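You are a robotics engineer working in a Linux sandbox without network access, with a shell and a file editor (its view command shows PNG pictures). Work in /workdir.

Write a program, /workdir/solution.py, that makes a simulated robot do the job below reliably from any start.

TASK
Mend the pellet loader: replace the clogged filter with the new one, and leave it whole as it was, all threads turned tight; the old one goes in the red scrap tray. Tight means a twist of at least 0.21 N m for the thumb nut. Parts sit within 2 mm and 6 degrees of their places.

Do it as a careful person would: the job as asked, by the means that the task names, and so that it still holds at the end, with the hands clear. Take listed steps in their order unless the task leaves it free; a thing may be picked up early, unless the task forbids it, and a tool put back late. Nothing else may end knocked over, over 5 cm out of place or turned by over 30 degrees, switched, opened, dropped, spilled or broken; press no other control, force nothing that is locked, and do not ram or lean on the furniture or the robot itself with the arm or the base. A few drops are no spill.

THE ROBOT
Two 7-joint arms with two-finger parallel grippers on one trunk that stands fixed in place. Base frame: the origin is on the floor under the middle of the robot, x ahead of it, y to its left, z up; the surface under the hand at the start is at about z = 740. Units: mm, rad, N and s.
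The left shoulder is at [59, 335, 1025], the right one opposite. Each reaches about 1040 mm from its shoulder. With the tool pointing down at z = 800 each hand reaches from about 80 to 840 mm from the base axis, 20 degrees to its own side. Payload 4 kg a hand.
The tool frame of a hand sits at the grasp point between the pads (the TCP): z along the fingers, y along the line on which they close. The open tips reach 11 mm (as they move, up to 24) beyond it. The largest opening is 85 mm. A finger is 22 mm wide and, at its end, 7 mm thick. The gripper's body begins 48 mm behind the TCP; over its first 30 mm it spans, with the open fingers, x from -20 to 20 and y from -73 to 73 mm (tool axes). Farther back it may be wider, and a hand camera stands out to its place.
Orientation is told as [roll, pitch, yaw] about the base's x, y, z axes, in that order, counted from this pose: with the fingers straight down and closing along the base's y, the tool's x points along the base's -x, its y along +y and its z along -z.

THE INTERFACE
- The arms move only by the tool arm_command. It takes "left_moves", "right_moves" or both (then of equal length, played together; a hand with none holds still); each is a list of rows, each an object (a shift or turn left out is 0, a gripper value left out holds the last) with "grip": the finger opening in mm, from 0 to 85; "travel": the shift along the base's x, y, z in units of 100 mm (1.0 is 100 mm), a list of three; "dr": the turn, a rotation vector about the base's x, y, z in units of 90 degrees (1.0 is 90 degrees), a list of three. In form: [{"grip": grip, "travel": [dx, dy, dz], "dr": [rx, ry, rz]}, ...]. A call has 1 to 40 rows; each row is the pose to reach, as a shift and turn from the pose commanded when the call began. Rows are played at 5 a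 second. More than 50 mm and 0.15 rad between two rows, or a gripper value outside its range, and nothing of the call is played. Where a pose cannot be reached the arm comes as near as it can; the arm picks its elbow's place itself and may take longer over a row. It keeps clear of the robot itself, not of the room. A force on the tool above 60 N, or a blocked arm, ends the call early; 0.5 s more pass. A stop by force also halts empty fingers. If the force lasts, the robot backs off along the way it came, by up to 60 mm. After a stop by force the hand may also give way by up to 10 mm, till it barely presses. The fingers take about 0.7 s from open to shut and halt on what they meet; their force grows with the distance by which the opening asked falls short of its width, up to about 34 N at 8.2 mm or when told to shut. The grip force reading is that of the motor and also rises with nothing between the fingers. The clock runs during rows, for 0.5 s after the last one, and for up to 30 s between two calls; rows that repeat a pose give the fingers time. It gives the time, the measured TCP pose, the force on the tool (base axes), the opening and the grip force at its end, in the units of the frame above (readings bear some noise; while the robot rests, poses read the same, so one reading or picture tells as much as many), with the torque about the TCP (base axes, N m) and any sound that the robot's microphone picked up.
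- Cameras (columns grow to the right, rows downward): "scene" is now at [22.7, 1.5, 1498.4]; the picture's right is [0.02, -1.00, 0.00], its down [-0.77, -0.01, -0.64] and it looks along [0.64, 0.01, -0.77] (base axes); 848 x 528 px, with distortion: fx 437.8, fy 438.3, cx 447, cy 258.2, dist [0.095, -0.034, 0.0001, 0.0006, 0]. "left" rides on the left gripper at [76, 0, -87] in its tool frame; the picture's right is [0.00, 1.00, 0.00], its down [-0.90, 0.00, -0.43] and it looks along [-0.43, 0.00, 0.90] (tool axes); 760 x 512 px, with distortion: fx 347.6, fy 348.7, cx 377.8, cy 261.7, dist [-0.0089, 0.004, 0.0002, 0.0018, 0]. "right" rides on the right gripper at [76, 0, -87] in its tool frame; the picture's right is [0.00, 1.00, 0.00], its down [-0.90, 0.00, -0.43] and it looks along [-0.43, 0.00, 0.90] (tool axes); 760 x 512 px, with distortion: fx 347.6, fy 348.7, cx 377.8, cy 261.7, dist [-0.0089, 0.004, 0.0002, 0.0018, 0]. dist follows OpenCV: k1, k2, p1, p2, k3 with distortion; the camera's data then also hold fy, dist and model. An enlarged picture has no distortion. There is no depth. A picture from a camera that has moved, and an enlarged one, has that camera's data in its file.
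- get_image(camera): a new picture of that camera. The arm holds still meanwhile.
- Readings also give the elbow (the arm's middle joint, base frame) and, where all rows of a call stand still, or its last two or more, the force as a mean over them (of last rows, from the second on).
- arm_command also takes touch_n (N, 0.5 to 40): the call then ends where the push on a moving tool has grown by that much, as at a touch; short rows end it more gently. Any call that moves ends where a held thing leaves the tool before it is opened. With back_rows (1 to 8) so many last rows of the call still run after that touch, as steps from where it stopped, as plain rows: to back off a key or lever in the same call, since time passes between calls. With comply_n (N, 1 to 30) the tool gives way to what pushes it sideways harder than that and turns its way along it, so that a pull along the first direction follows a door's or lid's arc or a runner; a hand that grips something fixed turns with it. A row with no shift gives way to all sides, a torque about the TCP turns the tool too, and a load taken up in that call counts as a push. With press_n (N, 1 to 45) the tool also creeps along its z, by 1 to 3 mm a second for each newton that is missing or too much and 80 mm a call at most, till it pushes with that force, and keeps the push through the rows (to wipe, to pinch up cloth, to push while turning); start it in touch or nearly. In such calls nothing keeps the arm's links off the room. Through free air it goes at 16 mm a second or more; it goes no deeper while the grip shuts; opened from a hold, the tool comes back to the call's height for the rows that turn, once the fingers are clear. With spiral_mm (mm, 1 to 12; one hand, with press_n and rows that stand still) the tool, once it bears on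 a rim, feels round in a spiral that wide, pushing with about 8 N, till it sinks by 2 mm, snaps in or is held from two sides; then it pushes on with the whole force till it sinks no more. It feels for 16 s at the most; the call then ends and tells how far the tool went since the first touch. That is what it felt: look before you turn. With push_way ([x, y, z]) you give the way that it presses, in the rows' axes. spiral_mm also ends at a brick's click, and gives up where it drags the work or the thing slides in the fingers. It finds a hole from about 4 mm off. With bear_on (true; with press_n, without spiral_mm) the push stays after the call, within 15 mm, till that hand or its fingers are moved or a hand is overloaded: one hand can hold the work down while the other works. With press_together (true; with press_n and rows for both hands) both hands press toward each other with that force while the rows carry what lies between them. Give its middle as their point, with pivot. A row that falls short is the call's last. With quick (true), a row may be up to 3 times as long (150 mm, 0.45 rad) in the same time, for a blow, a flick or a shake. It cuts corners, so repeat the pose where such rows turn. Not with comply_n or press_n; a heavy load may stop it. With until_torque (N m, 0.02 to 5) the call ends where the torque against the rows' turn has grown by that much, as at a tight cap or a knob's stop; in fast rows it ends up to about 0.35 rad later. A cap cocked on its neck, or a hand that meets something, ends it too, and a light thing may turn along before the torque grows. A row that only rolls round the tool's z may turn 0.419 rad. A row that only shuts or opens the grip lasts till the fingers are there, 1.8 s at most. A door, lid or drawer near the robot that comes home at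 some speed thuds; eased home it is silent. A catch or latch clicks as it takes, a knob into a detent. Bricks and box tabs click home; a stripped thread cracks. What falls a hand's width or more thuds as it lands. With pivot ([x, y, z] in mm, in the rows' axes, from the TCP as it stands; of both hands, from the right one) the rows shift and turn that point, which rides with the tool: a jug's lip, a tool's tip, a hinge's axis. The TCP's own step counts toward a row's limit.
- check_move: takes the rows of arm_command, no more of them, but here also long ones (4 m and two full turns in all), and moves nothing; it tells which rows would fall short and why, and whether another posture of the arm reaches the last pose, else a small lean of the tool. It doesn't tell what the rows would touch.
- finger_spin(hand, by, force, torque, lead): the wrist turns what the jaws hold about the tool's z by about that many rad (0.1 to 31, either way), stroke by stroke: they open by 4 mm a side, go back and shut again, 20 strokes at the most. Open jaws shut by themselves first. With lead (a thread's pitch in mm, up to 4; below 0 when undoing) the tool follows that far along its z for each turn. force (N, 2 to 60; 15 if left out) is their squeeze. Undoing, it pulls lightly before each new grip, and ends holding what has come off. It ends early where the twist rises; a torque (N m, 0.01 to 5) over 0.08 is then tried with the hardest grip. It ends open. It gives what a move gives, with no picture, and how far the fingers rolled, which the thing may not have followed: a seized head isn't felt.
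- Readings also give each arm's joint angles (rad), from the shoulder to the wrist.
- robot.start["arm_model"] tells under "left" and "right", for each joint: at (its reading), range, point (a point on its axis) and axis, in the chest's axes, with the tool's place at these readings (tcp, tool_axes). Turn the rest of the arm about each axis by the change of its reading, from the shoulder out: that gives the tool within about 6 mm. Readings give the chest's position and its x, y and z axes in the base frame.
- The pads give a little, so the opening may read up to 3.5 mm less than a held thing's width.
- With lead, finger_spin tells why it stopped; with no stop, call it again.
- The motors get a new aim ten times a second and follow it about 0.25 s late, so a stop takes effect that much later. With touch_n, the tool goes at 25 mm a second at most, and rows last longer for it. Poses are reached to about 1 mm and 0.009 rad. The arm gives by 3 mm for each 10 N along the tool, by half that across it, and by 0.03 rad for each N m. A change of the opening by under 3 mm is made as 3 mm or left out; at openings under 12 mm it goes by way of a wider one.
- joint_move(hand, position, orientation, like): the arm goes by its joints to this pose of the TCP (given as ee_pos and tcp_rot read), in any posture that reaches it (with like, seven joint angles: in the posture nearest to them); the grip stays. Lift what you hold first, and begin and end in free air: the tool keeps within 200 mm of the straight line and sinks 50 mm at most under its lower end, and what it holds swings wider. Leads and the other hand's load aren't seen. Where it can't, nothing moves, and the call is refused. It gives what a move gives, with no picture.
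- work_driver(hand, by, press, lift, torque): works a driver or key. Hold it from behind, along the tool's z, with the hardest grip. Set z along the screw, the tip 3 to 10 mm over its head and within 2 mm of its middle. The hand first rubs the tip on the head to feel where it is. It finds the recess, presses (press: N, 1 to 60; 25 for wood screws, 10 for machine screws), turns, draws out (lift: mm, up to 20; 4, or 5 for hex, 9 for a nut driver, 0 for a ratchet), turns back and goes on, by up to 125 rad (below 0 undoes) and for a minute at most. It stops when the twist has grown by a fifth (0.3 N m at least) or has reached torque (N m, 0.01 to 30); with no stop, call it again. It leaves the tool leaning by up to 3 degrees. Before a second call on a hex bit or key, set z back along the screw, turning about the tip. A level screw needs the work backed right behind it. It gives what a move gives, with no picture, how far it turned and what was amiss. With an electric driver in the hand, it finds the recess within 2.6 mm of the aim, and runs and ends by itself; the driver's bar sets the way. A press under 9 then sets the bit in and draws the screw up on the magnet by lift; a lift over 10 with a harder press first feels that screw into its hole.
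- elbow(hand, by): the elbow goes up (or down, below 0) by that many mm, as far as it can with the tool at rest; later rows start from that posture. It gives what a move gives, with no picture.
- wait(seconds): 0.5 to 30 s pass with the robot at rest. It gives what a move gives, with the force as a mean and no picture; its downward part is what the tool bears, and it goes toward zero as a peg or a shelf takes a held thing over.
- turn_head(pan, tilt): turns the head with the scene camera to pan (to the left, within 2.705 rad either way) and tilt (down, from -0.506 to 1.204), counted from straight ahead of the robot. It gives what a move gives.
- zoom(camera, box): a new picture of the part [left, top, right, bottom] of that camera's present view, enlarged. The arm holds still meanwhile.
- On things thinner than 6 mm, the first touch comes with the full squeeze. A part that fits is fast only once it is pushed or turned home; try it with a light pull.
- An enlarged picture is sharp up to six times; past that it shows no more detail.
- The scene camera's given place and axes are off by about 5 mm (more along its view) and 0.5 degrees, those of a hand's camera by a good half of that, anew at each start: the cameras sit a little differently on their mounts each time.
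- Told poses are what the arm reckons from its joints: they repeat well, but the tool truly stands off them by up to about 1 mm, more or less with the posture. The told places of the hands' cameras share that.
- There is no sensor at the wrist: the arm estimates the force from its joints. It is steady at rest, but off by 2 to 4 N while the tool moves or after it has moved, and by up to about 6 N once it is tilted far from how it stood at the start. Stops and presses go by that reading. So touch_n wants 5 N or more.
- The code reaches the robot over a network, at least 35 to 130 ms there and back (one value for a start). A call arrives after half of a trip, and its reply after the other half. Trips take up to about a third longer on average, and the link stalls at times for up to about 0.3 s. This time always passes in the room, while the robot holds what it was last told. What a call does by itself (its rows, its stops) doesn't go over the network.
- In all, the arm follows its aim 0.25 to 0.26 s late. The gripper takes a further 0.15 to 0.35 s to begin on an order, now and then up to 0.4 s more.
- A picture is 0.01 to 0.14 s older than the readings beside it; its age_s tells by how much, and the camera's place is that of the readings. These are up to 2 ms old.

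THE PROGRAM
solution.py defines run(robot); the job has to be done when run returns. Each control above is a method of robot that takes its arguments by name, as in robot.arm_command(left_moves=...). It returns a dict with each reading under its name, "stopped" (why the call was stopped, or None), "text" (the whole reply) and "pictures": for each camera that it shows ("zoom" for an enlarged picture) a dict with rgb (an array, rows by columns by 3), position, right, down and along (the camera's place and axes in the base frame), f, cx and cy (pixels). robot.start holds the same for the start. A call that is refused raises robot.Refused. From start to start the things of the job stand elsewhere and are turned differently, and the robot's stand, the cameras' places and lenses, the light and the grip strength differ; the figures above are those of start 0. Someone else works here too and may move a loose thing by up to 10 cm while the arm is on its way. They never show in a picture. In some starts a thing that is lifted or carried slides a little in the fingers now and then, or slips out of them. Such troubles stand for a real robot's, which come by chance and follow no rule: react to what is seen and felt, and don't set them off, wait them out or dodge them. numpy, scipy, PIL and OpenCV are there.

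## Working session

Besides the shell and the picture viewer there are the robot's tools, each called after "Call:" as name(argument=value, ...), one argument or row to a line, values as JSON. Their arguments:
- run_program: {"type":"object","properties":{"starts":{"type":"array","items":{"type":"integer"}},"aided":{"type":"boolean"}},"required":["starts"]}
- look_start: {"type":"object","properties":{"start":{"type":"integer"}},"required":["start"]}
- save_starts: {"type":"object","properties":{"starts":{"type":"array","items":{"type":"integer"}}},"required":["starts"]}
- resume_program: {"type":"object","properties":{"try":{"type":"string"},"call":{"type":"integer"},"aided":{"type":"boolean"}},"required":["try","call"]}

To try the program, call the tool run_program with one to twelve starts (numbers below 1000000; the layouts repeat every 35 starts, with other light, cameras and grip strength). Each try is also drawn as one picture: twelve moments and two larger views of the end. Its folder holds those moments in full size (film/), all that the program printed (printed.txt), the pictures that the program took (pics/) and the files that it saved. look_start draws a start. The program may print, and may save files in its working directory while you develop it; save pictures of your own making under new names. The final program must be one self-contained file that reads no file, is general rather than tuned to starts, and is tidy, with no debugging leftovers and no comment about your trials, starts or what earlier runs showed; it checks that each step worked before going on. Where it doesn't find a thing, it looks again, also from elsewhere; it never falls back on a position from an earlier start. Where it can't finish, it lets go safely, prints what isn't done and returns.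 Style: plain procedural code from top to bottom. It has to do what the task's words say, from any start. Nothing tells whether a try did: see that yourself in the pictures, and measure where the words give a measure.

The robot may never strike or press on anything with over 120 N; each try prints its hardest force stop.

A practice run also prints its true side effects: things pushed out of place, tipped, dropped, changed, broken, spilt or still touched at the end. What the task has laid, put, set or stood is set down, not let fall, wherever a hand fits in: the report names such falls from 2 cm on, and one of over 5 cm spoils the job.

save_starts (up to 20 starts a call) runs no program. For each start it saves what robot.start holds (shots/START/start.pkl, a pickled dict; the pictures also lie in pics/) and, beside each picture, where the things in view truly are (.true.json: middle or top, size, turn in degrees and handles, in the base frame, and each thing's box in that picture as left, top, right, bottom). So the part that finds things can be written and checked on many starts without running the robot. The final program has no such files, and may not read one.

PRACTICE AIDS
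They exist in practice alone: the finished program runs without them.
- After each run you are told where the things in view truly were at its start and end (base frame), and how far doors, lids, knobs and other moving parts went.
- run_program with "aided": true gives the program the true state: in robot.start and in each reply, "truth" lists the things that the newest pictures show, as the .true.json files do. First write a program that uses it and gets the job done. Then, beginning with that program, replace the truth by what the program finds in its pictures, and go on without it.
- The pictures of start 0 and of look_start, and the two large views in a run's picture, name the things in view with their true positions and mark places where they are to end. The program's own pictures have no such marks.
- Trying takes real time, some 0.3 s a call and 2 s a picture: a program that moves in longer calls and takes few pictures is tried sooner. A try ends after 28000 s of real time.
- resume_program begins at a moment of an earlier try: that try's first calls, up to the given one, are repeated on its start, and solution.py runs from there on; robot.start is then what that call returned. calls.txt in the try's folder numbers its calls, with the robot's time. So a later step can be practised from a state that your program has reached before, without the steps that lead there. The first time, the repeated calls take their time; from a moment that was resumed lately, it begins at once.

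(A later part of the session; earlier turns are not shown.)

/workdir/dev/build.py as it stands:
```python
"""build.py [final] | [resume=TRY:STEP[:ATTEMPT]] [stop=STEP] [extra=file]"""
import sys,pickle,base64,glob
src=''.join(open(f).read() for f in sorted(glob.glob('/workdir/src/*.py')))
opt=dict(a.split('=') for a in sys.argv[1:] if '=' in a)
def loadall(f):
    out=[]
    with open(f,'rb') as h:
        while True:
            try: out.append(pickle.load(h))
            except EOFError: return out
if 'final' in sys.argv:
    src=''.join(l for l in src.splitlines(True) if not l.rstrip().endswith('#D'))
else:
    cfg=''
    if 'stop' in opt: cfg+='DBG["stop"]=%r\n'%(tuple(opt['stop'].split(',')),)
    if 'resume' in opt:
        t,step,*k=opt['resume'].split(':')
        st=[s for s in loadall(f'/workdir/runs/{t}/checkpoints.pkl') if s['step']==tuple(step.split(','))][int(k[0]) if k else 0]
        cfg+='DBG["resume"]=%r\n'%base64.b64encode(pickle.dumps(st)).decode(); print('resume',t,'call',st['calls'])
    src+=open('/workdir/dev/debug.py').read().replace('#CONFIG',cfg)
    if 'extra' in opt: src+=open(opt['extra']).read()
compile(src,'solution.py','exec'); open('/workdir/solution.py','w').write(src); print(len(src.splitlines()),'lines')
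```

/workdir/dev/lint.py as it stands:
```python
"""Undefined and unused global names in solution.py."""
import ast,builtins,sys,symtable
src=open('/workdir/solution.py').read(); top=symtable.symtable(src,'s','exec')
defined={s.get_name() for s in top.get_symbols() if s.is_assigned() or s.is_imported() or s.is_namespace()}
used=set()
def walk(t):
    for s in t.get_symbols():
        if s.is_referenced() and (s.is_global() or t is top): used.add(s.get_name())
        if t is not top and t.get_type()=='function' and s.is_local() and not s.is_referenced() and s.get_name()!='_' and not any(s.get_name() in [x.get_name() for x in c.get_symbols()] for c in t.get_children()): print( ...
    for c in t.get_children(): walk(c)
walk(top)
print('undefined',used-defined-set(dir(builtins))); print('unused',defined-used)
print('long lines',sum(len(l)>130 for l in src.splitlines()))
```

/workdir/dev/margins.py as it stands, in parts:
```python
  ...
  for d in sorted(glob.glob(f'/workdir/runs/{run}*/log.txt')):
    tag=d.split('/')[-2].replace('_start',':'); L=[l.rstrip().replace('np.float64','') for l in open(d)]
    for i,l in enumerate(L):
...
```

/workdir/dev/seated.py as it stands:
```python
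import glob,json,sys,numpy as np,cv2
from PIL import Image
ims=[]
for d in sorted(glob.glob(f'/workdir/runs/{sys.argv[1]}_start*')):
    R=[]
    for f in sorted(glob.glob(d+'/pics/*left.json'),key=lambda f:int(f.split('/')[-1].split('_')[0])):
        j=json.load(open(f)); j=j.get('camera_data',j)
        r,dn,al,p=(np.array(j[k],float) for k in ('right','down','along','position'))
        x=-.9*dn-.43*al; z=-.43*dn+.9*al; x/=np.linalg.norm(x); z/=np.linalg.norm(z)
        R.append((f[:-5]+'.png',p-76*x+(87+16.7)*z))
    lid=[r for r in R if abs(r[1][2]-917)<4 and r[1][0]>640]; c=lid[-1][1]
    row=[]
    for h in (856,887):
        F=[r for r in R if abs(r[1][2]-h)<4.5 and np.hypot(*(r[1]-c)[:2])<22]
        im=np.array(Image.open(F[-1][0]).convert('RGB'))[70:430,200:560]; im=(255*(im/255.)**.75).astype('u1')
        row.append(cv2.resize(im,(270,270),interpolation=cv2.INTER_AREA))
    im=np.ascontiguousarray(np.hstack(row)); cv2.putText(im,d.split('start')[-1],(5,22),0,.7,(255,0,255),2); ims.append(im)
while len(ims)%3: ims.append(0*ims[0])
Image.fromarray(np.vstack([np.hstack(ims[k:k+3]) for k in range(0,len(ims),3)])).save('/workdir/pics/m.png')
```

Call:
run_program(
  starts=[620,621,622,623,624,625,626,627,628,629,630,631],
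  aided=true,
)

```text
start 620: the program ran to its end; ended at 680 s after 384 calls; force stops 0; side effects: none; picture: runs/051_start620/film.png
truly, at the start (base frame, mm): new filter middle [543.0, 203.0, 776.0], turned -73.0 degrees; housing lid middle [673.0, 200.0, 851.0], turned -90.0 degrees; thumb nut middle [740.0, 200.0, 834.0], turned -90.0 degrees; thumb nut middle [620.0, 269.0, 834.0], turned -90.0 degrees; thumb nut middle [620.0, 131.0, 834.0], turned -90.0 degrees; red scrap tray top [623.0, -48.0, 744.0], turned -20.0 degrees; scrap tray middle [623.0, -48.0, 757.0], turned -20.0 degrees
truly, at the end (base frame, mm): new filter middle [543.0, 203.0, 776.0], turned -73.0 degrees; housing lid middle [673.0, 200.0, 851.0], turned -90.0 degrees; thumb nut middle [740.0, 200.0, 834.0], turned -90.0 degrees; thumb nut middle [620.0, 269.0, 834.0], turned 107.0 degrees; thumb nut middle [620.0, 131.0, 834.0], turned 31.0 degrees; red scrap tray top [623.0, -49.0, 744.0], turned -19.0 degrees
remove nut 3: dropped on purpose
nut 3: turned with 0.50 N m
remove nut 2: dropped on purpose
fasten nut 2: the nut 2 slipped out of the fingers
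nut 2: turned with 0.44 N m
The new filter is in, the loader is closed and tight, and the clogged filter is in the tray.

start 621: the program ran to its end; ended at 518 s after 277 calls; force stops 0; side effects: none; picture: runs/051_start621/film.png
truly, at the start (base frame, mm): new filter middle [458.0, -93.0, 776.0], turned 57.0 degrees; housing lid middle [673.0, 100.0, 851.0], turned -90.0 degrees; thumb nut middle [740.0, 100.0, 834.0], turned -90.0 degrees; thumb nut middle [620.0, 169.0, 834.0], turned -90.0 degrees; thumb nut middle [620.0, 31.0, 834.0], turned -90.0 degrees; red scrap tray top [700.0, -230.0, 744.0], turned -90.0 degrees
truly, at the end (base frame, mm): new filter middle [458.0, -93.0, 776.0], turned 57.0 degrees; housing lid middle [673.0, 100.0, 851.0], turned -90.0 degrees; thumb nut middle [740.0, 100.0, 834.0], turned -90.0 degrees; thumb nut middle [620.0, 169.0, 834.0], turned 130.0 degrees; thumb nut middle [620.0, 31.0, 834.0], turned 167.0 degrees; red scrap tray top [700.0, -230.0, 744.0], turned -90.0 degrees
remove nut 3: dropped on purpose
nut 3: turned with 0.51 N m
remove nut 2: dropped on purpose
nut 2: turned with 0.50 N m
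The new filter is in, the loader is closed and tight, and the clogged filter is in the tray.

start 622: the program ran to its end; ended at 1329 s after 354 calls; force stops 0; side effects: lf nut2 on the floor; picture: runs/051_start622/film.png
truly, at the start (base frame, mm): new filter middle [538.0, -168.0, 776.0], turned -172.0 degrees; housing lid middle [673.0, 100.0, 851.0], turned -90.0 degrees; thumb nut middle [740.0, 100.0, 834.0], turned -90.0 degrees; thumb nut middle [620.0, 170.0, 834.0], turned -90.0 degrees; thumb nut middle [620.0, 31.0, 834.0], turned -90.0 degrees; red scrap tray top [700.0, -230.0, 744.0], turned -90.0 degrees
truly, at the end (base frame, mm): new filter middle [538.0, -168.0, 776.0], turned -172.0 degrees; housing lid middle [673.0, 100.0, 851.0], turned -90.0 degrees; thumb nut middle [740.0, 100.0, 834.0], turned -90.0 degrees; thumb nut middle [620.0, 170.0, 834.0], turned -90.0 degrees; red scrap tray top [700.0, -230.0, 744.0], turned -90.0 degrees
remove nut 3: dropped on purpose
remove nut 3: the nut 3 is nowhere to be seen
fasten nut 3: the nut 3 is nowhere to be seen
fasten nut 3: the nut 3 is nowhere to be seen
fasten nut 3: too many searches
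fasten nut 3: debug abort
fasten nut 3: debug abort
fasten nut 3: debug abort
Not done (giving up): fasten nut 3, remove nut 2, fasten nut 2

start 623: the program ran to its end; ended at 596 s after 338 calls; force stops 0; side effects: none; picture: runs/051_start623/film.png
truly, at the start (base frame, mm): new filter middle [565.0, 51.0, 776.0], turned 130.0 degrees; housing lid middle [723.0, 100.0, 851.0], turned -90.0 degrees; thumb nut middle [790.0, 100.0, 834.0], turned -90.0 degrees; thumb nut middle [670.0, 170.0, 834.0], turned -90.0 degrees; thumb nut middle [670.0, 31.0, 834.0], turned -90.0 degrees; red scrap tray top [750.0, -230.0, 744.0], turned -90.0 degrees
truly, at the end (base frame, mm): new filter middle [565.0, 51.0, 776.0], turned 130.0 degrees; housing lid middle [723.0, 100.0, 851.0], turned -90.0 degrees; thumb nut middle [790.0, 100.0, 834.0], turned -90.0 degrees; thumb nut middle [670.0, 170.0, 834.0], turned -109.0 degrees; thumb nut middle [670.0, 31.0, 834.0], turned -90.0 degrees; red scrap tray top [750.0, -230.0, 744.0], turned -90.0 degrees
remove nut 3: dropped on purpose
nut 3: turned with 0.61 N m
remove nut 2: dropped on purpose
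nut 2: turned with 0.52 N m
The new filter is in, the loader is closed and tight, and the clogged filter is in the tray.

start 624: the program ran to its end; ended at 403 s after 238 calls; force stops 0; side effects: none; picture: runs/051_start624/film.png
truly, at the start (base frame, mm): new filter middle [513.0, 27.0, 776.0], turned 106.0 degrees; housing lid middle [673.0, 0.0, 851.0], turned -90.0 degrees; thumb nut middle [740.0, 0.0, 834.0], turned -90.0 degrees; thumb nut middle [620.0, 69.0, 834.0], turned -90.0 degrees; thumb nut middle [620.0, -69.0, 834.0], turned -90.0 degrees; red scrap tray top [643.0, -193.0, 744.0], turned 140.0 degrees; scrap tray middle [643.0, -193.0, 757.0], turned 140.0 degrees
truly, at the end (base frame, mm): new filter middle [512.0, 25.0, 776.0], turned 105.0 degrees; housing lid middle [673.0, 0.0, 851.0], turned -90.0 degrees; thumb nut middle [740.0, 0.0, 834.0], turned -90.0 degrees; thumb nut middle [620.0, 69.0, 834.0], turned -109.0 degrees; thumb nut middle [620.0, -69.0, 834.0], turned -153.0 degrees; red scrap tray top [643.0, -193.0, 744.0], turned 140.0 degrees; scrap tray middle [643.0, -193.0, 757.0], turned 140.0 degrees
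remove nut 3: dropped on purpose
nut 3: turned with 0.55 N m
remove nut 2: dropped on purpose
nut 2: turned with 0.47 N m
The new filter is in, the loader is closed and tight, and the clogged filter is in the tray.

start 625: the program ran to its end; ended at 374 s after 222 calls; force stops 0; side effects: none; picture: runs/051_start625/film.png
truly, at the start (base frame, mm): new filter middle [822.0, 138.0, 776.0], turned 108.0 degrees; housing lid middle [673.0, 150.0, 851.0], turned -90.0 degrees; thumb nut middle [740.0, 150.0, 834.0], turned -90.0 degrees; thumb nut middle [620.0, 219.0, 834.0], turned -90.0 degrees; thumb nut middle [620.0, 81.0, 834.0], turned -90.0 degrees; red scrap tray top [700.0, -180.0, 744.0], turned -90.0 degrees
truly, at the end (base frame, mm): new filter middle [822.0, 138.0, 776.0], turned 108.0 degrees; housing lid middle [673.0, 150.0, 851.0], turned -90.0 degrees; thumb nut middle [740.0, 150.0, 834.0], turned -90.0 degrees; thumb nut middle [620.0, 219.0, 834.0], turned 94.0 degrees; thumb nut middle [620.0, 81.0, 834.0], turned -143.0 degrees; red scrap tray top [700.0, -180.0, 744.0], turned -90.0 degrees
remove nut 3: dropped on purpose
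nut 3: turned with 0.66 N m
remove nut 2: dropped on purpose
nut 2: turned with 0.59 N m
The new filter is in, the loader is closed and tight, and the clogged filter is in the tray.

start 626: the program ran to its end; ended at 617 s after 168 calls; force stops 0; side effects: none; picture: runs/051_start626/film.png
truly, at the start (base frame, mm): new filter middle [556.0, -79.0, 776.0], turned 56.0 degrees; housing lid middle [723.0, 150.0, 851.0], turned -90.0 degrees; thumb nut middle [790.0, 150.0, 834.0], turned -90.0 degrees; thumb nut middle [670.0, 219.0, 834.0], turned -90.0 degrees; thumb nut middle [670.0, 81.0, 834.0], turned -90.0 degrees; red scrap tray top [750.0, -180.0, 744.0], turned -90.0 degrees
truly, at the end (base frame, mm): new filter middle [556.0, -79.0, 776.0], turned 56.0 degrees; housing lid middle [723.0, 150.0, 851.0], turned -90.0 degrees; thumb nut middle [790.0, 150.0, 834.0], turned -90.0 degrees; thumb nut middle [670.0, 219.0, 834.0], turned -90.0 degrees; thumb nut middle [1107.0, 68.0, 755.0], turned -176.0 degrees; red scrap tray top [750.0, -180.0, 744.0], turned -90.0 degrees
remove nut 3: dropped on purpose
remove nut 3: the nut 3 is nowhere to be seen
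remove nut 3: the nut 3 is nowhere to be seen
remove nut 3: debug abort
remove nut 3: debug abort
remove nut 3: debug abort
Not done (giving up): remove nut 3, fasten nut 3, remove nut 2, fasten nut 2

start 627: the program ran to its end; ended at 640 s after 342 calls; force stops 0; side effects: none; picture: runs/051_start627/film.png
truly, at the start (base frame, mm): new filter middle [732.0, 97.0, 776.0], turned -85.0 degrees; housing lid middle [673.0, 0.0, 851.0], turned -90.0 degrees; thumb nut middle [740.0, 0.0, 834.0], turned -90.0 degrees; thumb nut middle [620.0, 69.0, 834.0], turned -90.0 degrees; thumb nut middle [620.0, -69.0, 834.0], turned -90.0 degrees; red scrap tray top [531.0, -134.0, 744.0], turned -174.0 degrees; scrap tray middle [531.0, -134.0, 757.0], turned -174.0 degrees
truly, at the end (base frame, mm): new filter middle [732.0, 97.0, 776.0], turned -85.0 degrees; housing lid middle [673.0, 0.0, 851.0], turned -90.0 degrees; thumb nut middle [740.0, 0.0, 834.0], turned -90.0 degrees; thumb nut middle [620.0, 69.0, 834.0], turned -153.0 degrees; thumb nut middle [620.0, -69.0, 834.0], turned -40.0 degrees; red scrap tray top [531.0, -134.0, 744.0], turned -174.0 degrees; scrap tray middle [531.0, -134.0, 757.0], turned -174.0 degrees
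remove nut 3: dropped on purpose
fasten nut 3: there is no way to get the fingers to the nut 3
nut 3: turned with 0.53 N m
remove nut 2: dropped on purpose
nut 2: turned with 0.45 N m
The new filter is in, the loader is closed and tight, and the clogged filter is in the tray.

start 628: the program ran to its end; ended at 578 s after 325 calls; force stops 0; side effects: none; picture: runs/051_start628/film.png
truly, at the start (base frame, mm): new filter middle [549.0, 128.0, 776.0], turned -52.0 degrees; housing lid middle [673.0, 0.0, 851.0], turned -90.0 degrees; thumb nut middle [740.0, 0.0, 834.0], turned -90.0 degrees; thumb nut middle [620.0, 70.0, 834.0], turned -90.0 degrees; thumb nut middle [620.0, -69.0, 834.0], turned -90.0 degrees; red scrap tray top [700.0, -330.0, 744.0], turned -90.0 degrees; scrap tray middle [700.0, -330.0, 757.0], turned -90.0 degrees
truly, at the end (base frame, mm): new filter middle [549.0, 128.0, 776.0], turned -52.0 degrees; housing lid middle [673.0, 0.0, 851.0], turned -90.0 degrees; thumb nut middle [740.0, 0.0, 834.0], turned -90.0 degrees; thumb nut middle [620.0, 70.0, 834.0], turned 13.0 degrees; thumb nut middle [620.0, -69.0, 834.0], turned -91.0 degrees; red scrap tray top [700.0, -330.0, 744.0], turned -90.0 degrees; scrap tray middle [700.0, -330.0, 757.0], turned -90.0 degrees
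remove nut 3: dropped on purpose
nut 3: turned with 0.45 N m
remove nut 2: dropped on purpose
nut 2: turned with 0.52 N m
The new filter is in, the loader is closed and tight, and the clogged filter is in the tray.

start 629: the program ran to its end; ended at 498 s after 282 calls; force stops 0; side effects: none; picture: runs/051_start629/film.png
truly, at the start (base frame, mm): new filter middle [572.0, 129.0, 776.0], turned 105.0 degrees; housing lid middle [723.0, 150.0, 851.0], turned -90.0 degrees; thumb nut middle [790.0, 150.0, 834.0], turned -90.0 degrees; thumb nut middle [670.0, 219.0, 834.0], turned -90.0 degrees; thumb nut middle [670.0, 81.0, 834.0], turned -90.0 degrees; red scrap tray top [657.0, -73.0, 744.0], turned 35.0 degrees; scrap tray middle [657.0, -73.0, 757.0], turned 35.0 degrees
truly, at the end (base frame, mm): new filter middle [572.0, 129.0, 776.0], turned 105.0 degrees; housing lid middle [723.0, 150.0, 851.0], turned -90.0 degrees; thumb nut middle [790.0, 150.0, 834.0], turned -90.0 degrees; thumb nut middle [670.0, 219.0, 834.0], turned 148.0 degrees; thumb nut middle [670.0, 81.0, 834.0], turned -48.0 degrees; red scrap tray top [657.0, -73.0, 744.0], turned 35.0 degrees
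remove nut 3: dropped on purpose
nut 3: turned with 0.57 N m
remove nut 2: dropped on purpose
nut 2: turned with 0.54 N m
The new filter is in, the loader is closed and tight, and the clogged filter is in the tray.

start 630: the program ran to its end; ended at 546 s after 321 calls; force stops 0; side effects: none; picture: runs/051_start630/film.png
truly, at the start (base frame, mm): new filter middle [484.0, 52.0, 776.0], turned 12.0 degrees; housing lid middle [673.0, 150.0, 851.0], turned -90.0 degrees; thumb nut middle [740.0, 150.0, 834.0], turned -90.0 degrees; thumb nut middle [620.0, 219.0, 834.0], turned -90.0 degrees; thumb nut middle [620.0, 81.0, 834.0], turned -90.0 degrees; red scrap tray top [700.0, -180.0, 744.0], turned -90.0 degrees; scrap tray middle [700.0, -180.0, 757.0], turned -90.0 degrees
truly, at the end (base frame, mm): new filter middle [484.0, 52.0, 776.0], turned 12.0 degrees; housing lid middle [673.0, 150.0, 851.0], turned -90.0 degrees; thumb nut middle [740.0, 150.0, 834.0], turned -90.0 degrees; thumb nut middle [620.0, 219.0, 834.0], turned 21.0 degrees; thumb nut middle [620.0, 81.0, 834.0], turned 51.0 degrees; red scrap tray top [700.0, -180.0, 744.0], turned -90.0 degrees
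remove nut 3: dropped on purpose
nut 3: turned with 0.50 N m
remove nut 2: dropped on purpose
nut 2: turned with 0.60 N m
The new filter is in, the loader is closed and tight, and the clogged filter is in the tray.

start 631: the program ran to its end; ended at 532 s after 303 calls; force stops 0; side effects: none; picture: runs/051_start631/film.png
truly, at the start (base frame, mm): new filter middle [510.0, 71.0, 776.0], turned -97.0 degrees; housing lid middle [723.0, 150.0, 851.0], turned -90.0 degrees; thumb nut middle [790.0, 150.0, 834.0], turned -90.0 degrees; thumb nut middle [670.0, 220.0, 834.0], turned -90.0 degrees; thumb nut middle [670.0, 81.0, 834.0], turned -90.0 degrees; red scrap tray top [750.0, -180.0, 744.0], turned -90.0 degrees
truly, at the end (base frame, mm): new filter middle [510.0, 71.0, 776.0], turned -97.0 degrees; housing lid middle [723.0, 150.0, 851.0], turned -90.0 degrees; thumb nut middle [790.0, 150.0, 834.0], turned -90.0 degrees; thumb nut middle [670.0, 220.0, 834.0], turned 109.0 degrees; thumb nut middle [670.0, 81.0, 834.0], turned -46.0 degrees; red scrap tray top [750.0, -180.0, 744.0], turned -90.0 degrees
remove nut 3: dropped on purpose
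nut 3: turned with 0.51 N m
remove nut 2: dropped on purpose
nut 2: turned with 0.56 N m
The new filter is in, the loader is closed and tight, and the clogged filter is in the tray.
```

```bash
cd /workdir; grep -A3 "kept the plan" runs/051*/log.txt | sed 's/np.float64//g; s/runs.051_start//; s/.log.txt//' | cut -c1-170 | head -30; for s in 622 626 627; do echo == $s; grep "DROP\|SEARCH\|RIGHTING\|RAKE\|TEXT\|STEP.* [1-5]$" runs/051_start$s/log.txt | sed 's/np.float64//g' | awk '!/SEARCH/ || $NF>0.38' | cut -c1-150 | head -24; done
```

```text
621: 244.1 #102 TEXT kept the plan [511.29  62.28 755.31   0.71   0.71] [507.38  57.2  755.48  -1.79   0.71] 1.198
621- 246.4 #103 set down [502.61  56.27 745.75] 738.972 48.812
621- 249.6 #107   truth [('thumb nut', [499.0, 54.0, 749.0], 740.0, 108.0, 0)] hand [510.6   62.31 798.4    0.71   0.71]
621- 249.6 #107   sight nut 3 [490.86  46.28 746.78] 1.040 0.167
--
631: 427.8 #231 TEXT kept the plan [558.67 172.61 755.21  -1.31  -0.55] [558.19 170.93 754.89   1.19  -0.55] 2.209
631- 430.1 #232 set down [559.39 166.88 746.77] 740.017 48.600
631- 433.0 #236   truth [('thumb nut', [562.0, 158.0, 749.0], 740.0, 167.0, 0)] hand [558.4  173.65 798.88  -1.31  -0.55]
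631- 433.0 #236   sight nut 2 [565.82 155.9  746.76] -1.609 0.241
== 622
 104.3 #56 DROP [519.61 174.33 850.    -0.24  -0.24]
 104.3 #56 STEP remove ('nut 3',) 1
 106.0 #58 TEXT ['heard: thud, thud'] [519.52 174.01 895.58  -0.24  -0.24] [ 1.7 -0.9 -0.5] 49.7
 228.1 #91 SEARCH nut 3 [324.76 521.   896.  ] [322.1  511.63 891.52] 129.066 0.386
 330.5 #115 STEP remove ('nut 3',) 2
 476.6 #147 SEARCH nut 3 [240.76 428.   792.  ] [228.71 430.11 752.7 ] 48.701 0.464
 476.6 #147 RIGHTING nut 3 left ((0.0066528228303316395), (-0.55), array([ 0.,  0., 13.]), 29.5)
 515.6 #158 SEARCH nut 3 [259.46 622.09 824.  ] [243.78 637.37 793.28] 121.003 0.406
 553.1 #166 SEARCH nut 3 [240.76 428.   792.  ] [230.52 419.18 752.7 ] 48.701 0.537
 553.1 #166 RIGHTING nut 3 left ((-0.033565095372939335), (-0.55), array([ 0.,  0., 13.]), 29.5)
 590.5 #177 SEARCH nut 3 [240.27 401.25 808.  ] [242.38 401.62 788.36] 121.476 0.452
 799.5 #225 STEP fasten ('nut 3',) 1
 840.9 #233 SEARCH nut 3 [285.27 689.25 856.  ] [276.02 697.41 842.62] 90.000 0.381
 840.9 #233 SEARCH nut 3 [273.27 602.25 840.  ] [266.38 618.66 825.17] 121.333 0.395
 878.5 #241 SEARCH nut 3 [249.76 425.   800.  ] [231.56 428.95 752.7 ] 48.701 0.466
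 878.5 #241 RIGHTING nut 3 left ((-0.00014505511700724227), (-0.55), array([ 0.,  0., 13.]), 29.5)
 917.7 #252 SEARCH nut 3 [289.3  491.95 880.  ] [291.41 485.39 877.56] 90.000 0.393
 955.1 #260 SEARCH nut 3 [324.76 521.   896.  ] [318.42 510.48 886.18] 128.988 0.400
1119.6 #300 STEP fasten ('nut 3',) 2
1193.8 #316 SEARCH nut 3 [246.76 425.   800.  ] [231.14 414.44 752.7 ] 48.701 0.518
1193.8 #316 RIGHTING nut 3 left ((0.07902370685152066), (-0.55), array([ 0.,  0., 13.]), 29.5)
1226.6 #318 RIGHTING nut 3 left ((0.06995672702913902), (-0.55), array([ 0.,  0., 13.]), 29.5)
1233.9 #323 TEXT width 0.0 ((0.06995672702913902), (-0.55), array([ 0.,  0., 13.]), 29.5)
1246.1 #334 SEARCH nut 3 [293.1  482.13 888.  ] [291.62 477.13 883.2 ] 48.701 0.589
== 626
 103.4 #50 TEXT ['heard: thud'] [579.7  146.92 850.2   -0.32   0.19] [-1.7  0.2  0.5] 50.0
 103.4 #50 DROP [580.08 146.8  850.    -0.32   0.19]
 103.4 #50 STEP remove ('nut 3',) 1
 151.8 #69 SEARCH nut 3 [338.87 167.81 840.  ] [325.1  164.15 827.11] 125.171 0.439
 339.3 #109 STEP remove ('nut 3',) 2
 517.1 #149 SEARCH nut 3 [296.87 690.81 784.  ] [286.04 698.98 772.5 ] 126.754 0.383
 589.2 #165 STEP remove ('nut 3',) 3
 589.2 #165 STEP remove ('nut 3',) 4
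 589.2 #165 STEP remove ('nut 3',) 5
== 627
 101.3 #50 TEXT ['heard: thud'] [458.96  93.36 850.66  -1.14   0.18] [-0.3  0.5 -1.1] 50.0
 101.3 #50 DROP [458.39  93.97 850.    -1.14   0.17]
 101.3 #50 STEP remove ('nut 3',) 1
 111.4 #61 SEARCH nut 3 [555.08 -38.56 752.  ] [555.94 -40.4  749.  ] 180.000 0.509
 111.4 #61 RIGHTING nut 3 right None
 111.4 #61 STEP fasten ('nut 3',) 1
 148.7 #69 SEARCH nut 3 [552.94 -40.4  752.  ] [555.13 -40.73 749.  ] 180.000 0.478
 148.7 #69 RIGHTING nut 3 right None
 148.7 #69 RAKE nut 3 left [584.91 -39.64 756.68  -0.39   0.8 ] [486.91 -39.64 756.68  -0.39   0.8 ]
 198.1 #81 SEARCH nut 3 [465.13 -43.73 752.  ] [465.72 -46.1  749.  ] 180.000 0.495
 198.1 #81 RIGHTING nut 3 left ((1.6639423515269949), (-0.55), array([ 0.,  0., 13.]), 29.5)
 244.6 #103 SEARCH nut 3 [470.64  19.01 752.  ] [471.   21.9 754.5] 90.000 0.751
 244.6 #103 RIGHTING nut 3 left ((-2.147973492775502), (-0.55), array([ 0.,  0., 13.]), 29.5)
 282.4 #125 SEARCH nut 3 [470.67  23.26 752.  ] [470.02  21.51 749.  ] 0.000 0.773
 427.4 #217 DROP [585.12 186.9  850.    -0.13   0.21]
 427.4 #217 STEP remove ('nut 2',) 1
 437.2 #228 SEARCH nut 2 [762.21 144.63 752.  ] [764.71 144.78 749.  ] 180.000 0.571
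 437.2 #228 RIGHTING nut 2 right None
 437.2 #228 RAKE nut 2 left [806.47 135.2  755.56  -1.01   0.61] [700.22 163.67 755.56  -1.01   0.61]
 475.8 #240 SEARCH nut 2 [677.71 162.78 752.  ] [677.29 161.81 749.  ] 180.000 0.463
 475.8 #240 RIGHTING nut 2 left ((1.595487402165498), (-0.55), array([ 0.,  0., 13.]), 29.5)
 518.2 #262 SEARCH nut 2 [660.41 189.53 752.  ] [658.84 190.74 754.5 ] 90.000 0.669
 518.2 #262 RIGHTING nut 2 left ((-1.2335720918451922), (-0.010000000000000009), array([ 0.,  0., 13.]), 29.5)
 553.2 #284 SEARCH nut 2 [653.87 199.62 752.  ] [652.42 199.36 749.  ] 0.000 0.709
```

```bash
cd /workdir && python3 dev/build.py final && python3 dev/lint.py | grep -v "unused local"; cp solution.py dev/final_052.py; rm -rf src_052; cp -r src src_052; grep -n " log(\|DBG\|truth\|#D\|open(" solution.py | head; diff dev/final_049.py solution.py
```

```text
1637 lines
undefined set()
unused {'run'}
long lines 0
865c865,866
<     """Notes where the picture shows that another thing standing on the table has been moved."""
---
>     """Notes where the picture shows that another thing standing on the table has been moved; tells whether one has."""
>     moved = False
872c873,874
<                 things[name] = seen
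---
>                 things[name], moved = seen, True
>     return moved
1244,1245c1246
<         check_hold(hand, pic)
<         notice(pic, name)
---
>         slid, moved = check_hold(hand, pic), notice(pic, name)
1248a1250,1251
>         if slid < 4 and not moved:
>             return set_down(hand, last)
```

Call:
run_program(
  starts=[724,725,726,727,728,729,730,731,732,733,734,748],
)

```text
start 724: the program ran to its end; ended at 722 s after 454 calls; force stops 0; side effects: none; picture: runs/052_start724/film.png
truly, at the start (base frame, mm): new filter middle [490.0, -61.0, 776.0], turned 42.0 degrees; housing lid middle [673.0, 0.0, 851.0], turned -90.0 degrees; thumb nut middle [740.0, 0.0, 834.0], turned -90.0 degrees; thumb nut middle [620.0, 70.0, 834.0], turned -90.0 degrees; thumb nut middle [620.0, -69.0, 834.0], turned -90.0 degrees; red scrap tray top [631.0, -215.0, 744.0], turned -89.0 degrees; scrap tray middle [631.0, -215.0, 757.0], turned -89.0 degrees
truly, at the end (base frame, mm): housing lid middle [674.0, 0.0, 851.0], turned -90.0 degrees; thumb nut middle [740.0, 0.0, 834.0], turned -114.0 degrees; thumb nut middle [620.0, 70.0, 834.0], turned 142.0 degrees; thumb nut middle [620.0, -69.0, 834.0], turned 136.0 degrees; clogged filter middle [632.0, -213.0, 780.0], turned -107.0 degrees; red scrap tray top [631.0, -215.0, 744.0], turned -89.0 degrees; scrap tray middle [631.0, -215.0, 757.0], turned -89.0 degrees
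nut 1: turned with 0.69 N m
nut 2: turned with 0.63 N m
nut 3: turned with 0.34 N m
nut 3: turned with 0.64 N m
The new filter is in, the loader is closed and tight, and the clogged filter is in the tray.

start 725: the program ran to its end; ended at 666 s after 402 calls; force stops 0; side effects: none; picture: runs/052_start725/film.png
truly, at the start (base frame, mm): new filter middle [543.0, 203.0, 776.0], turned -73.0 degrees; housing lid middle [673.0, 200.0, 851.0], turned -90.0 degrees; thumb nut middle [740.0, 200.0, 834.0], turned -90.0 degrees; thumb nut middle [620.0, 269.0, 834.0], turned -90.0 degrees; thumb nut middle [620.0, 131.0, 834.0], turned -90.0 degrees; red scrap tray top [623.0, -48.0, 744.0], turned -20.0 degrees; scrap tray middle [623.0, -48.0, 757.0], turned -20.0 degrees
truly, at the end (base frame, mm): housing lid middle [674.0, 200.0, 851.0], turned -90.0 degrees; thumb nut middle [740.0, 200.0, 834.0], turned 12.0 degrees; thumb nut middle [620.0, 269.0, 834.0], turned -88.0 degrees; thumb nut middle [620.0, 131.0, 834.0], turned -79.0 degrees; clogged filter middle [629.0, -43.0, 780.0], turned -105.0 degrees; red scrap tray top [623.0, -48.0, 744.0], turned -20.0 degrees
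nut 1: turned with 0.62 N m
nut 2: turned with 0.64 N m
nut 3: turned with 0.70 N m
The new filter is in, the loader is closed and tight, and the clogged filter is in the tray.

start 726: the program ran to its end; ended at 637 s after 412 calls; force stops 0; side effects: none; picture: runs/052_start726/film.png
truly, at the start (base frame, mm): new filter middle [458.0, -93.0, 776.0], turned 57.0 degrees; housing lid middle [673.0, 100.0, 851.0], turned -90.0 degrees; thumb nut middle [740.0, 100.0, 834.0], turned -90.0 degrees; thumb nut middle [620.0, 170.0, 834.0], turned -90.0 degrees; thumb nut middle [620.0, 31.0, 834.0], turned -90.0 degrees; red scrap tray top [700.0, -230.0, 744.0], turned -90.0 degrees; scrap tray middle [700.0, -230.0, 757.0], turned -90.0 degrees
truly, at the end (base frame, mm): housing lid middle [673.0, 100.0, 851.0], turned -90.0 degrees; thumb nut middle [740.0, 100.0, 834.0], turned -53.0 degrees; thumb nut middle [620.0, 170.0, 834.0], turned 104.0 degrees; thumb nut middle [620.0, 31.0, 834.0], turned -37.0 degrees; clogged filter middle [695.0, -226.0, 780.0], turned -117.0 degrees; red scrap tray top [700.0, -230.0, 744.0], turned -90.0 degrees
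nut 1: turned with 0.58 N m
nut 2: turned with 0.54 N m
nut 3: turned with 0.53 N m
The new filter is in, the loader is closed and tight, and the clogged filter is in the tray.

start 727: the program ran to its end; ended at 684 s after 428 calls; force stops 0; side effects: none; picture: runs/052_start727/film.png
truly, at the start (base frame, mm): new filter middle [538.0, -168.0, 776.0], turned -172.0 degrees; housing lid middle [673.0, 100.0, 851.0], turned -90.0 degrees; thumb nut middle [740.0, 100.0, 834.0], turned -90.0 degrees; thumb nut middle [620.0, 169.0, 834.0], turned -90.0 degrees; thumb nut middle [620.0, 31.0, 834.0], turned -90.0 degrees; red scrap tray top [700.0, -230.0, 744.0], turned -90.0 degrees
truly, at the end (base frame, mm): housing lid middle [673.0, 100.0, 851.0], turned -90.0 degrees; thumb nut middle [740.0, 100.0, 834.0], turned -103.0 degrees; thumb nut middle [620.0, 169.0, 834.0], turned 162.0 degrees; thumb nut middle [620.0, 31.0, 834.0], turned -21.0 degrees; clogged filter middle [701.0, -234.0, 780.0], turned -118.0 degrees; red scrap tray top [700.0, -230.0, 744.0], turned -90.0 degrees
nut 1: turned with 0.58 N m
nut 2: turned with 0.52 N m
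nut 3: turned with 0.55 N m
The new filter is in, the loader is closed and tight, and the clogged filter is in the tray.

start 728: the program ran to its end; ended at 688 s after 430 calls; force stops 0; side effects: none; picture: runs/052_start728/film.png
truly, at the start (base frame, mm): new filter middle [565.0, 51.0, 776.0], turned 130.0 degrees; housing lid middle [723.0, 100.0, 851.0], turned -90.0 degrees; thumb nut middle [790.0, 100.0, 834.0], turned -90.0 degrees; thumb nut middle [670.0, 170.0, 834.0], turned -90.0 degrees; thumb nut middle [670.0, 31.0, 834.0], turned -90.0 degrees; red scrap tray top [750.0, -230.0, 744.0], turned -90.0 degrees
truly, at the end (base frame, mm): housing lid middle [722.0, 101.0, 851.0], turned -90.0 degrees; thumb nut middle [790.0, 100.0, 834.0], turned -105.0 degrees; thumb nut middle [670.0, 170.0, 834.0], turned 100.0 degrees; thumb nut middle [670.0, 31.0, 834.0], turned 98.0 degrees; clogged filter middle [755.0, -235.0, 780.0], turned -116.0 degrees; red scrap tray top [750.0, -230.0, 744.0], turned -90.0 degrees
nut 1: turned with 0.61 N m
nut 2: turned with 0.52 N m
nut 3: turned with 0.60 N m
The new filter is in, the loader is closed and tight, and the clogged filter is in the tray.

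start 729: the program ran to its end; ended at 646 s after 399 calls; force stops 0; side effects: none; picture: runs/052_start729/film.png
truly, at the start (base frame, mm): new filter middle [513.0, 27.0, 776.0], turned 106.0 degrees; housing lid middle [673.0, 0.0, 851.0], turned -90.0 degrees; thumb nut middle [740.0, 0.0, 834.0], turned -90.0 degrees; thumb nut middle [620.0, 69.0, 834.0], turned -90.0 degrees; thumb nut middle [620.0, -69.0, 834.0], turned -90.0 degrees; red scrap tray top [643.0, -193.0, 744.0], turned 140.0 degrees; scrap tray middle [643.0, -193.0, 757.0], turned 140.0 degrees
truly, at the end (base frame, mm): housing lid middle [673.0, -1.0, 851.0], turned -90.0 degrees; thumb nut middle [740.0, 0.0, 834.0], turned -80.0 degrees; thumb nut middle [620.0, 69.0, 834.0], turned -33.0 degrees; thumb nut middle [620.0, -69.0, 834.0], turned 175.0 degrees; clogged filter middle [649.0, -195.0, 780.0], turned -106.0 degrees; red scrap tray top [643.0, -193.0, 744.0], turned 140.0 degrees; scrap tray middle [643.0, -193.0, 757.0], turned 140.0 degrees
nut 1: turned with 0.72 N m
nut 2: turned with 0.52 N m
nut 3: turned with 0.67 N m
The new filter is in, the loader is closed and tight, and the clogged filter is in the tray.

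start 730: the program ran to its end; ended at 656 s after 424 calls; force stops 0; side effects: none; picture: runs/052_start730/film.png
truly, at the start (base frame, mm): new filter middle [822.0, 138.0, 776.0], turned 108.0 degrees; housing lid middle [673.0, 150.0, 851.0], turned -90.0 degrees; thumb nut middle [740.0, 150.0, 834.0], turned -90.0 degrees; thumb nut middle [620.0, 219.0, 834.0], turned -90.0 degrees; thumb nut middle [620.0, 81.0, 834.0], turned -90.0 degrees; red scrap tray top [700.0, -180.0, 744.0], turned -90.0 degrees; scrap tray middle [700.0, -180.0, 757.0], turned -90.0 degrees
truly, at the end (base frame, mm): housing lid middle [673.0, 150.0, 851.0], turned -90.0 degrees; thumb nut middle [740.0, 150.0, 834.0], turned -47.0 degrees; thumb nut middle [620.0, 219.0, 834.0], turned 134.0 degrees; thumb nut middle [620.0, 81.0, 834.0], turned -94.0 degrees; clogged filter middle [702.0, -179.0, 780.0], turned -115.0 degrees; red scrap tray top [700.0, -180.0, 744.0], turned -90.0 degrees
nut 1: turned with 0.53 N m
nut 2: turned with 0.52 N m
nut 3: turned with 0.56 N m
The new filter is in, the loader is closed and tight, and the clogged filter is in the tray.

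start 731: the program ran to its end; ended at 638 s after 406 calls; force stops 0; side effects: none; picture: runs/052_start731/film.png
truly, at the start (base frame, mm): new filter middle [556.0, -79.0, 776.0], turned 56.0 degrees; housing lid middle [723.0, 150.0, 851.0], turned -90.0 degrees; thumb nut middle [790.0, 150.0, 834.0], turned -90.0 degrees; thumb nut middle [670.0, 220.0, 834.0], turned -90.0 degrees; thumb nut middle [670.0, 81.0, 834.0], turned -90.0 degrees; red scrap tray top [750.0, -180.0, 744.0], turned -90.0 degrees
truly, at the end (base frame, mm): housing lid middle [723.0, 150.0, 851.0], turned -90.0 degrees; thumb nut middle [790.0, 150.0, 834.0], turned -97.0 degrees; thumb nut middle [670.0, 220.0, 834.0], turned -139.0 degrees; thumb nut middle [670.0, 81.0, 834.0], turned -51.0 degrees; clogged filter middle [752.0, -181.0, 780.0], turned -115.0 degrees; red scrap tray top [750.0, -180.0, 744.0], turned -90.0 degrees
nut 1: turned with 0.62 N m
nut 2: turned with 0.45 N m
nut 3: turned with 0.56 N m
The new filter is in, the loader is closed and tight, and the clogged filter is in the tray.

start 732: the program ran to its end; ended at 676 s after 404 calls; force stops 0; side effects: none; picture: runs/052_start732/film.png
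truly, at the start (base frame, mm): new filter middle [732.0, 97.0, 776.0], turned -85.0 degrees; housing lid middle [673.0, 0.0, 851.0], turned -90.0 degrees; thumb nut middle [740.0, 0.0, 834.0], turned -90.0 degrees; thumb nut middle [620.0, 69.0, 834.0], turned -90.0 degrees; thumb nut middle [620.0, -69.0, 834.0], turned -90.0 degrees; red scrap tray top [531.0, -134.0, 744.0], turned -174.0 degrees; scrap tray middle [531.0, -134.0, 757.0], turned -174.0 degrees
truly, at the end (base frame, mm): housing lid middle [673.0, 0.0, 851.0], turned -90.0 degrees; thumb nut middle [740.0, 0.0, 834.0], turned -139.0 degrees; thumb nut middle [620.0, 69.0, 834.0], turned 116.0 degrees; thumb nut middle [620.0, -69.0, 834.0], turned -176.0 degrees; clogged filter middle [527.0, -133.0, 780.0], turned -96.0 degrees; red scrap tray top [531.0, -134.0, 744.0], turned -174.0 degrees; scrap tray middle [531.0, -134.0, 757.0], turned -174.0 degrees
nut 1: turned with 0.51 N m
nut 2: turned with 0.48 N m
nut 3: turned with 0.55 N m
The new filter is in, the loader is closed and tight, and the clogged filter is in the tray.

start 733: the program ran to its end; ended at 643 s after 411 calls; force stops 0; side effects: none; picture: runs/052_start733/film.png
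truly, at the start (base frame, mm): new filter middle [549.0, 128.0, 776.0], turned -52.0 degrees; housing lid middle [673.0, 0.0, 851.0], turned -90.0 degrees; thumb nut middle [740.0, 0.0, 834.0], turned -90.0 degrees; thumb nut middle [620.0, 70.0, 834.0], turned -90.0 degrees; thumb nut middle [620.0, -69.0, 834.0], turned -90.0 degrees; red scrap tray top [700.0, -330.0, 744.0], turned -90.0 degrees; scrap tray middle [700.0, -330.0, 757.0], turned -90.0 degrees
truly, at the end (base frame, mm): housing lid middle [673.0, 0.0, 851.0], turned -90.0 degrees; thumb nut middle [740.0, 0.0, 834.0], turned -137.0 degrees; thumb nut middle [620.0, 70.0, 834.0], turned 117.0 degrees; thumb nut middle [620.0, -69.0, 834.0], turned 87.0 degrees; clogged filter middle [697.0, -324.0, 780.0], turned -118.0 degrees; red scrap tray top [700.0, -330.0, 744.0], turned -90.0 degrees; scrap tray middle [700.0, -330.0, 757.0], turned -90.0 degrees
nut 1: turned with 0.52 N m
nut 2: turned with 0.59 N m
nut 3: turned with 0.58 N m
The new filter is in, the loader is closed and tight, and the clogged filter is in the tray.

start 734: the program ran to its end; ended at 632 s after 413 calls; force stops 0; side effects: none; picture: runs/052_start734/film.png
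truly, at the start (base frame, mm): new filter middle [572.0, 129.0, 776.0], turned 105.0 degrees; housing lid middle [723.0, 150.0, 851.0], turned -90.0 degrees; thumb nut middle [790.0, 150.0, 834.0], turned -90.0 degrees; thumb nut middle [670.0, 219.0, 834.0], turned -90.0 degrees; thumb nut middle [670.0, 81.0, 834.0], turned -90.0 degrees; red scrap tray top [657.0, -73.0, 744.0], turned 35.0 degrees
truly, at the end (base frame, mm): housing lid middle [723.0, 150.0, 851.0], turned -90.0 degrees; thumb nut middle [790.0, 150.0, 834.0], turned -114.0 degrees; thumb nut middle [670.0, 219.0, 834.0], turned -153.0 degrees; thumb nut middle [670.0, 81.0, 834.0], turned -68.0 degrees; clogged filter middle [657.0, -73.0, 780.0], turned -103.0 degrees; red scrap tray top [657.0, -73.0, 744.0], turned 35.0 degrees
nut 1: turned with 0.62 N m
nut 2: turned with 0.67 N m
nut 3: turned with 0.49 N m
The new filter is in, the loader is closed and tight, and the clogged filter is in the tray.

start 748: the program ran to its end; ended at 646 s after 409 calls; force stops 0; side effects: none; picture: runs/052_start748/film.png
truly, at the start (base frame, mm): new filter middle [696.0, -62.0, 776.0], turned -112.0 degrees; housing lid middle [673.0, 100.0, 851.0], turned -90.0 degrees; thumb nut middle [740.0, 100.0, 834.0], turned -90.0 degrees; thumb nut middle [620.0, 170.0, 834.0], turned -90.0 degrees; thumb nut middle [620.0, 31.0, 834.0], turned -90.0 degrees; red scrap tray top [700.0, -230.0, 744.0], turned -90.0 degrees; scrap tray middle [700.0, -230.0, 757.0], turned -90.0 degrees
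truly, at the end (base frame, mm): housing lid middle [674.0, 100.0, 851.0], turned -90.0 degrees; thumb nut middle [740.0, 100.0, 834.0], turned -93.0 degrees; thumb nut middle [620.0, 170.0, 834.0], turned -140.0 degrees; thumb nut middle [620.0, 31.0, 834.0], turned -110.0 degrees; clogged filter middle [705.0, -224.0, 780.0], turned -117.0 degrees; red scrap tray top [700.0, -230.0, 744.0], turned -90.0 degrees
nut 1: turned with 0.62 N m
nut 2: turned with 0.57 N m
nut 3: turned with 0.57 N m
The new filter is in, the loader is closed and tight, and the clogged filter is in the tray.
```

```bash
cd /workdir; python3 dev/seated.py 052
```

```text
(no output)
```

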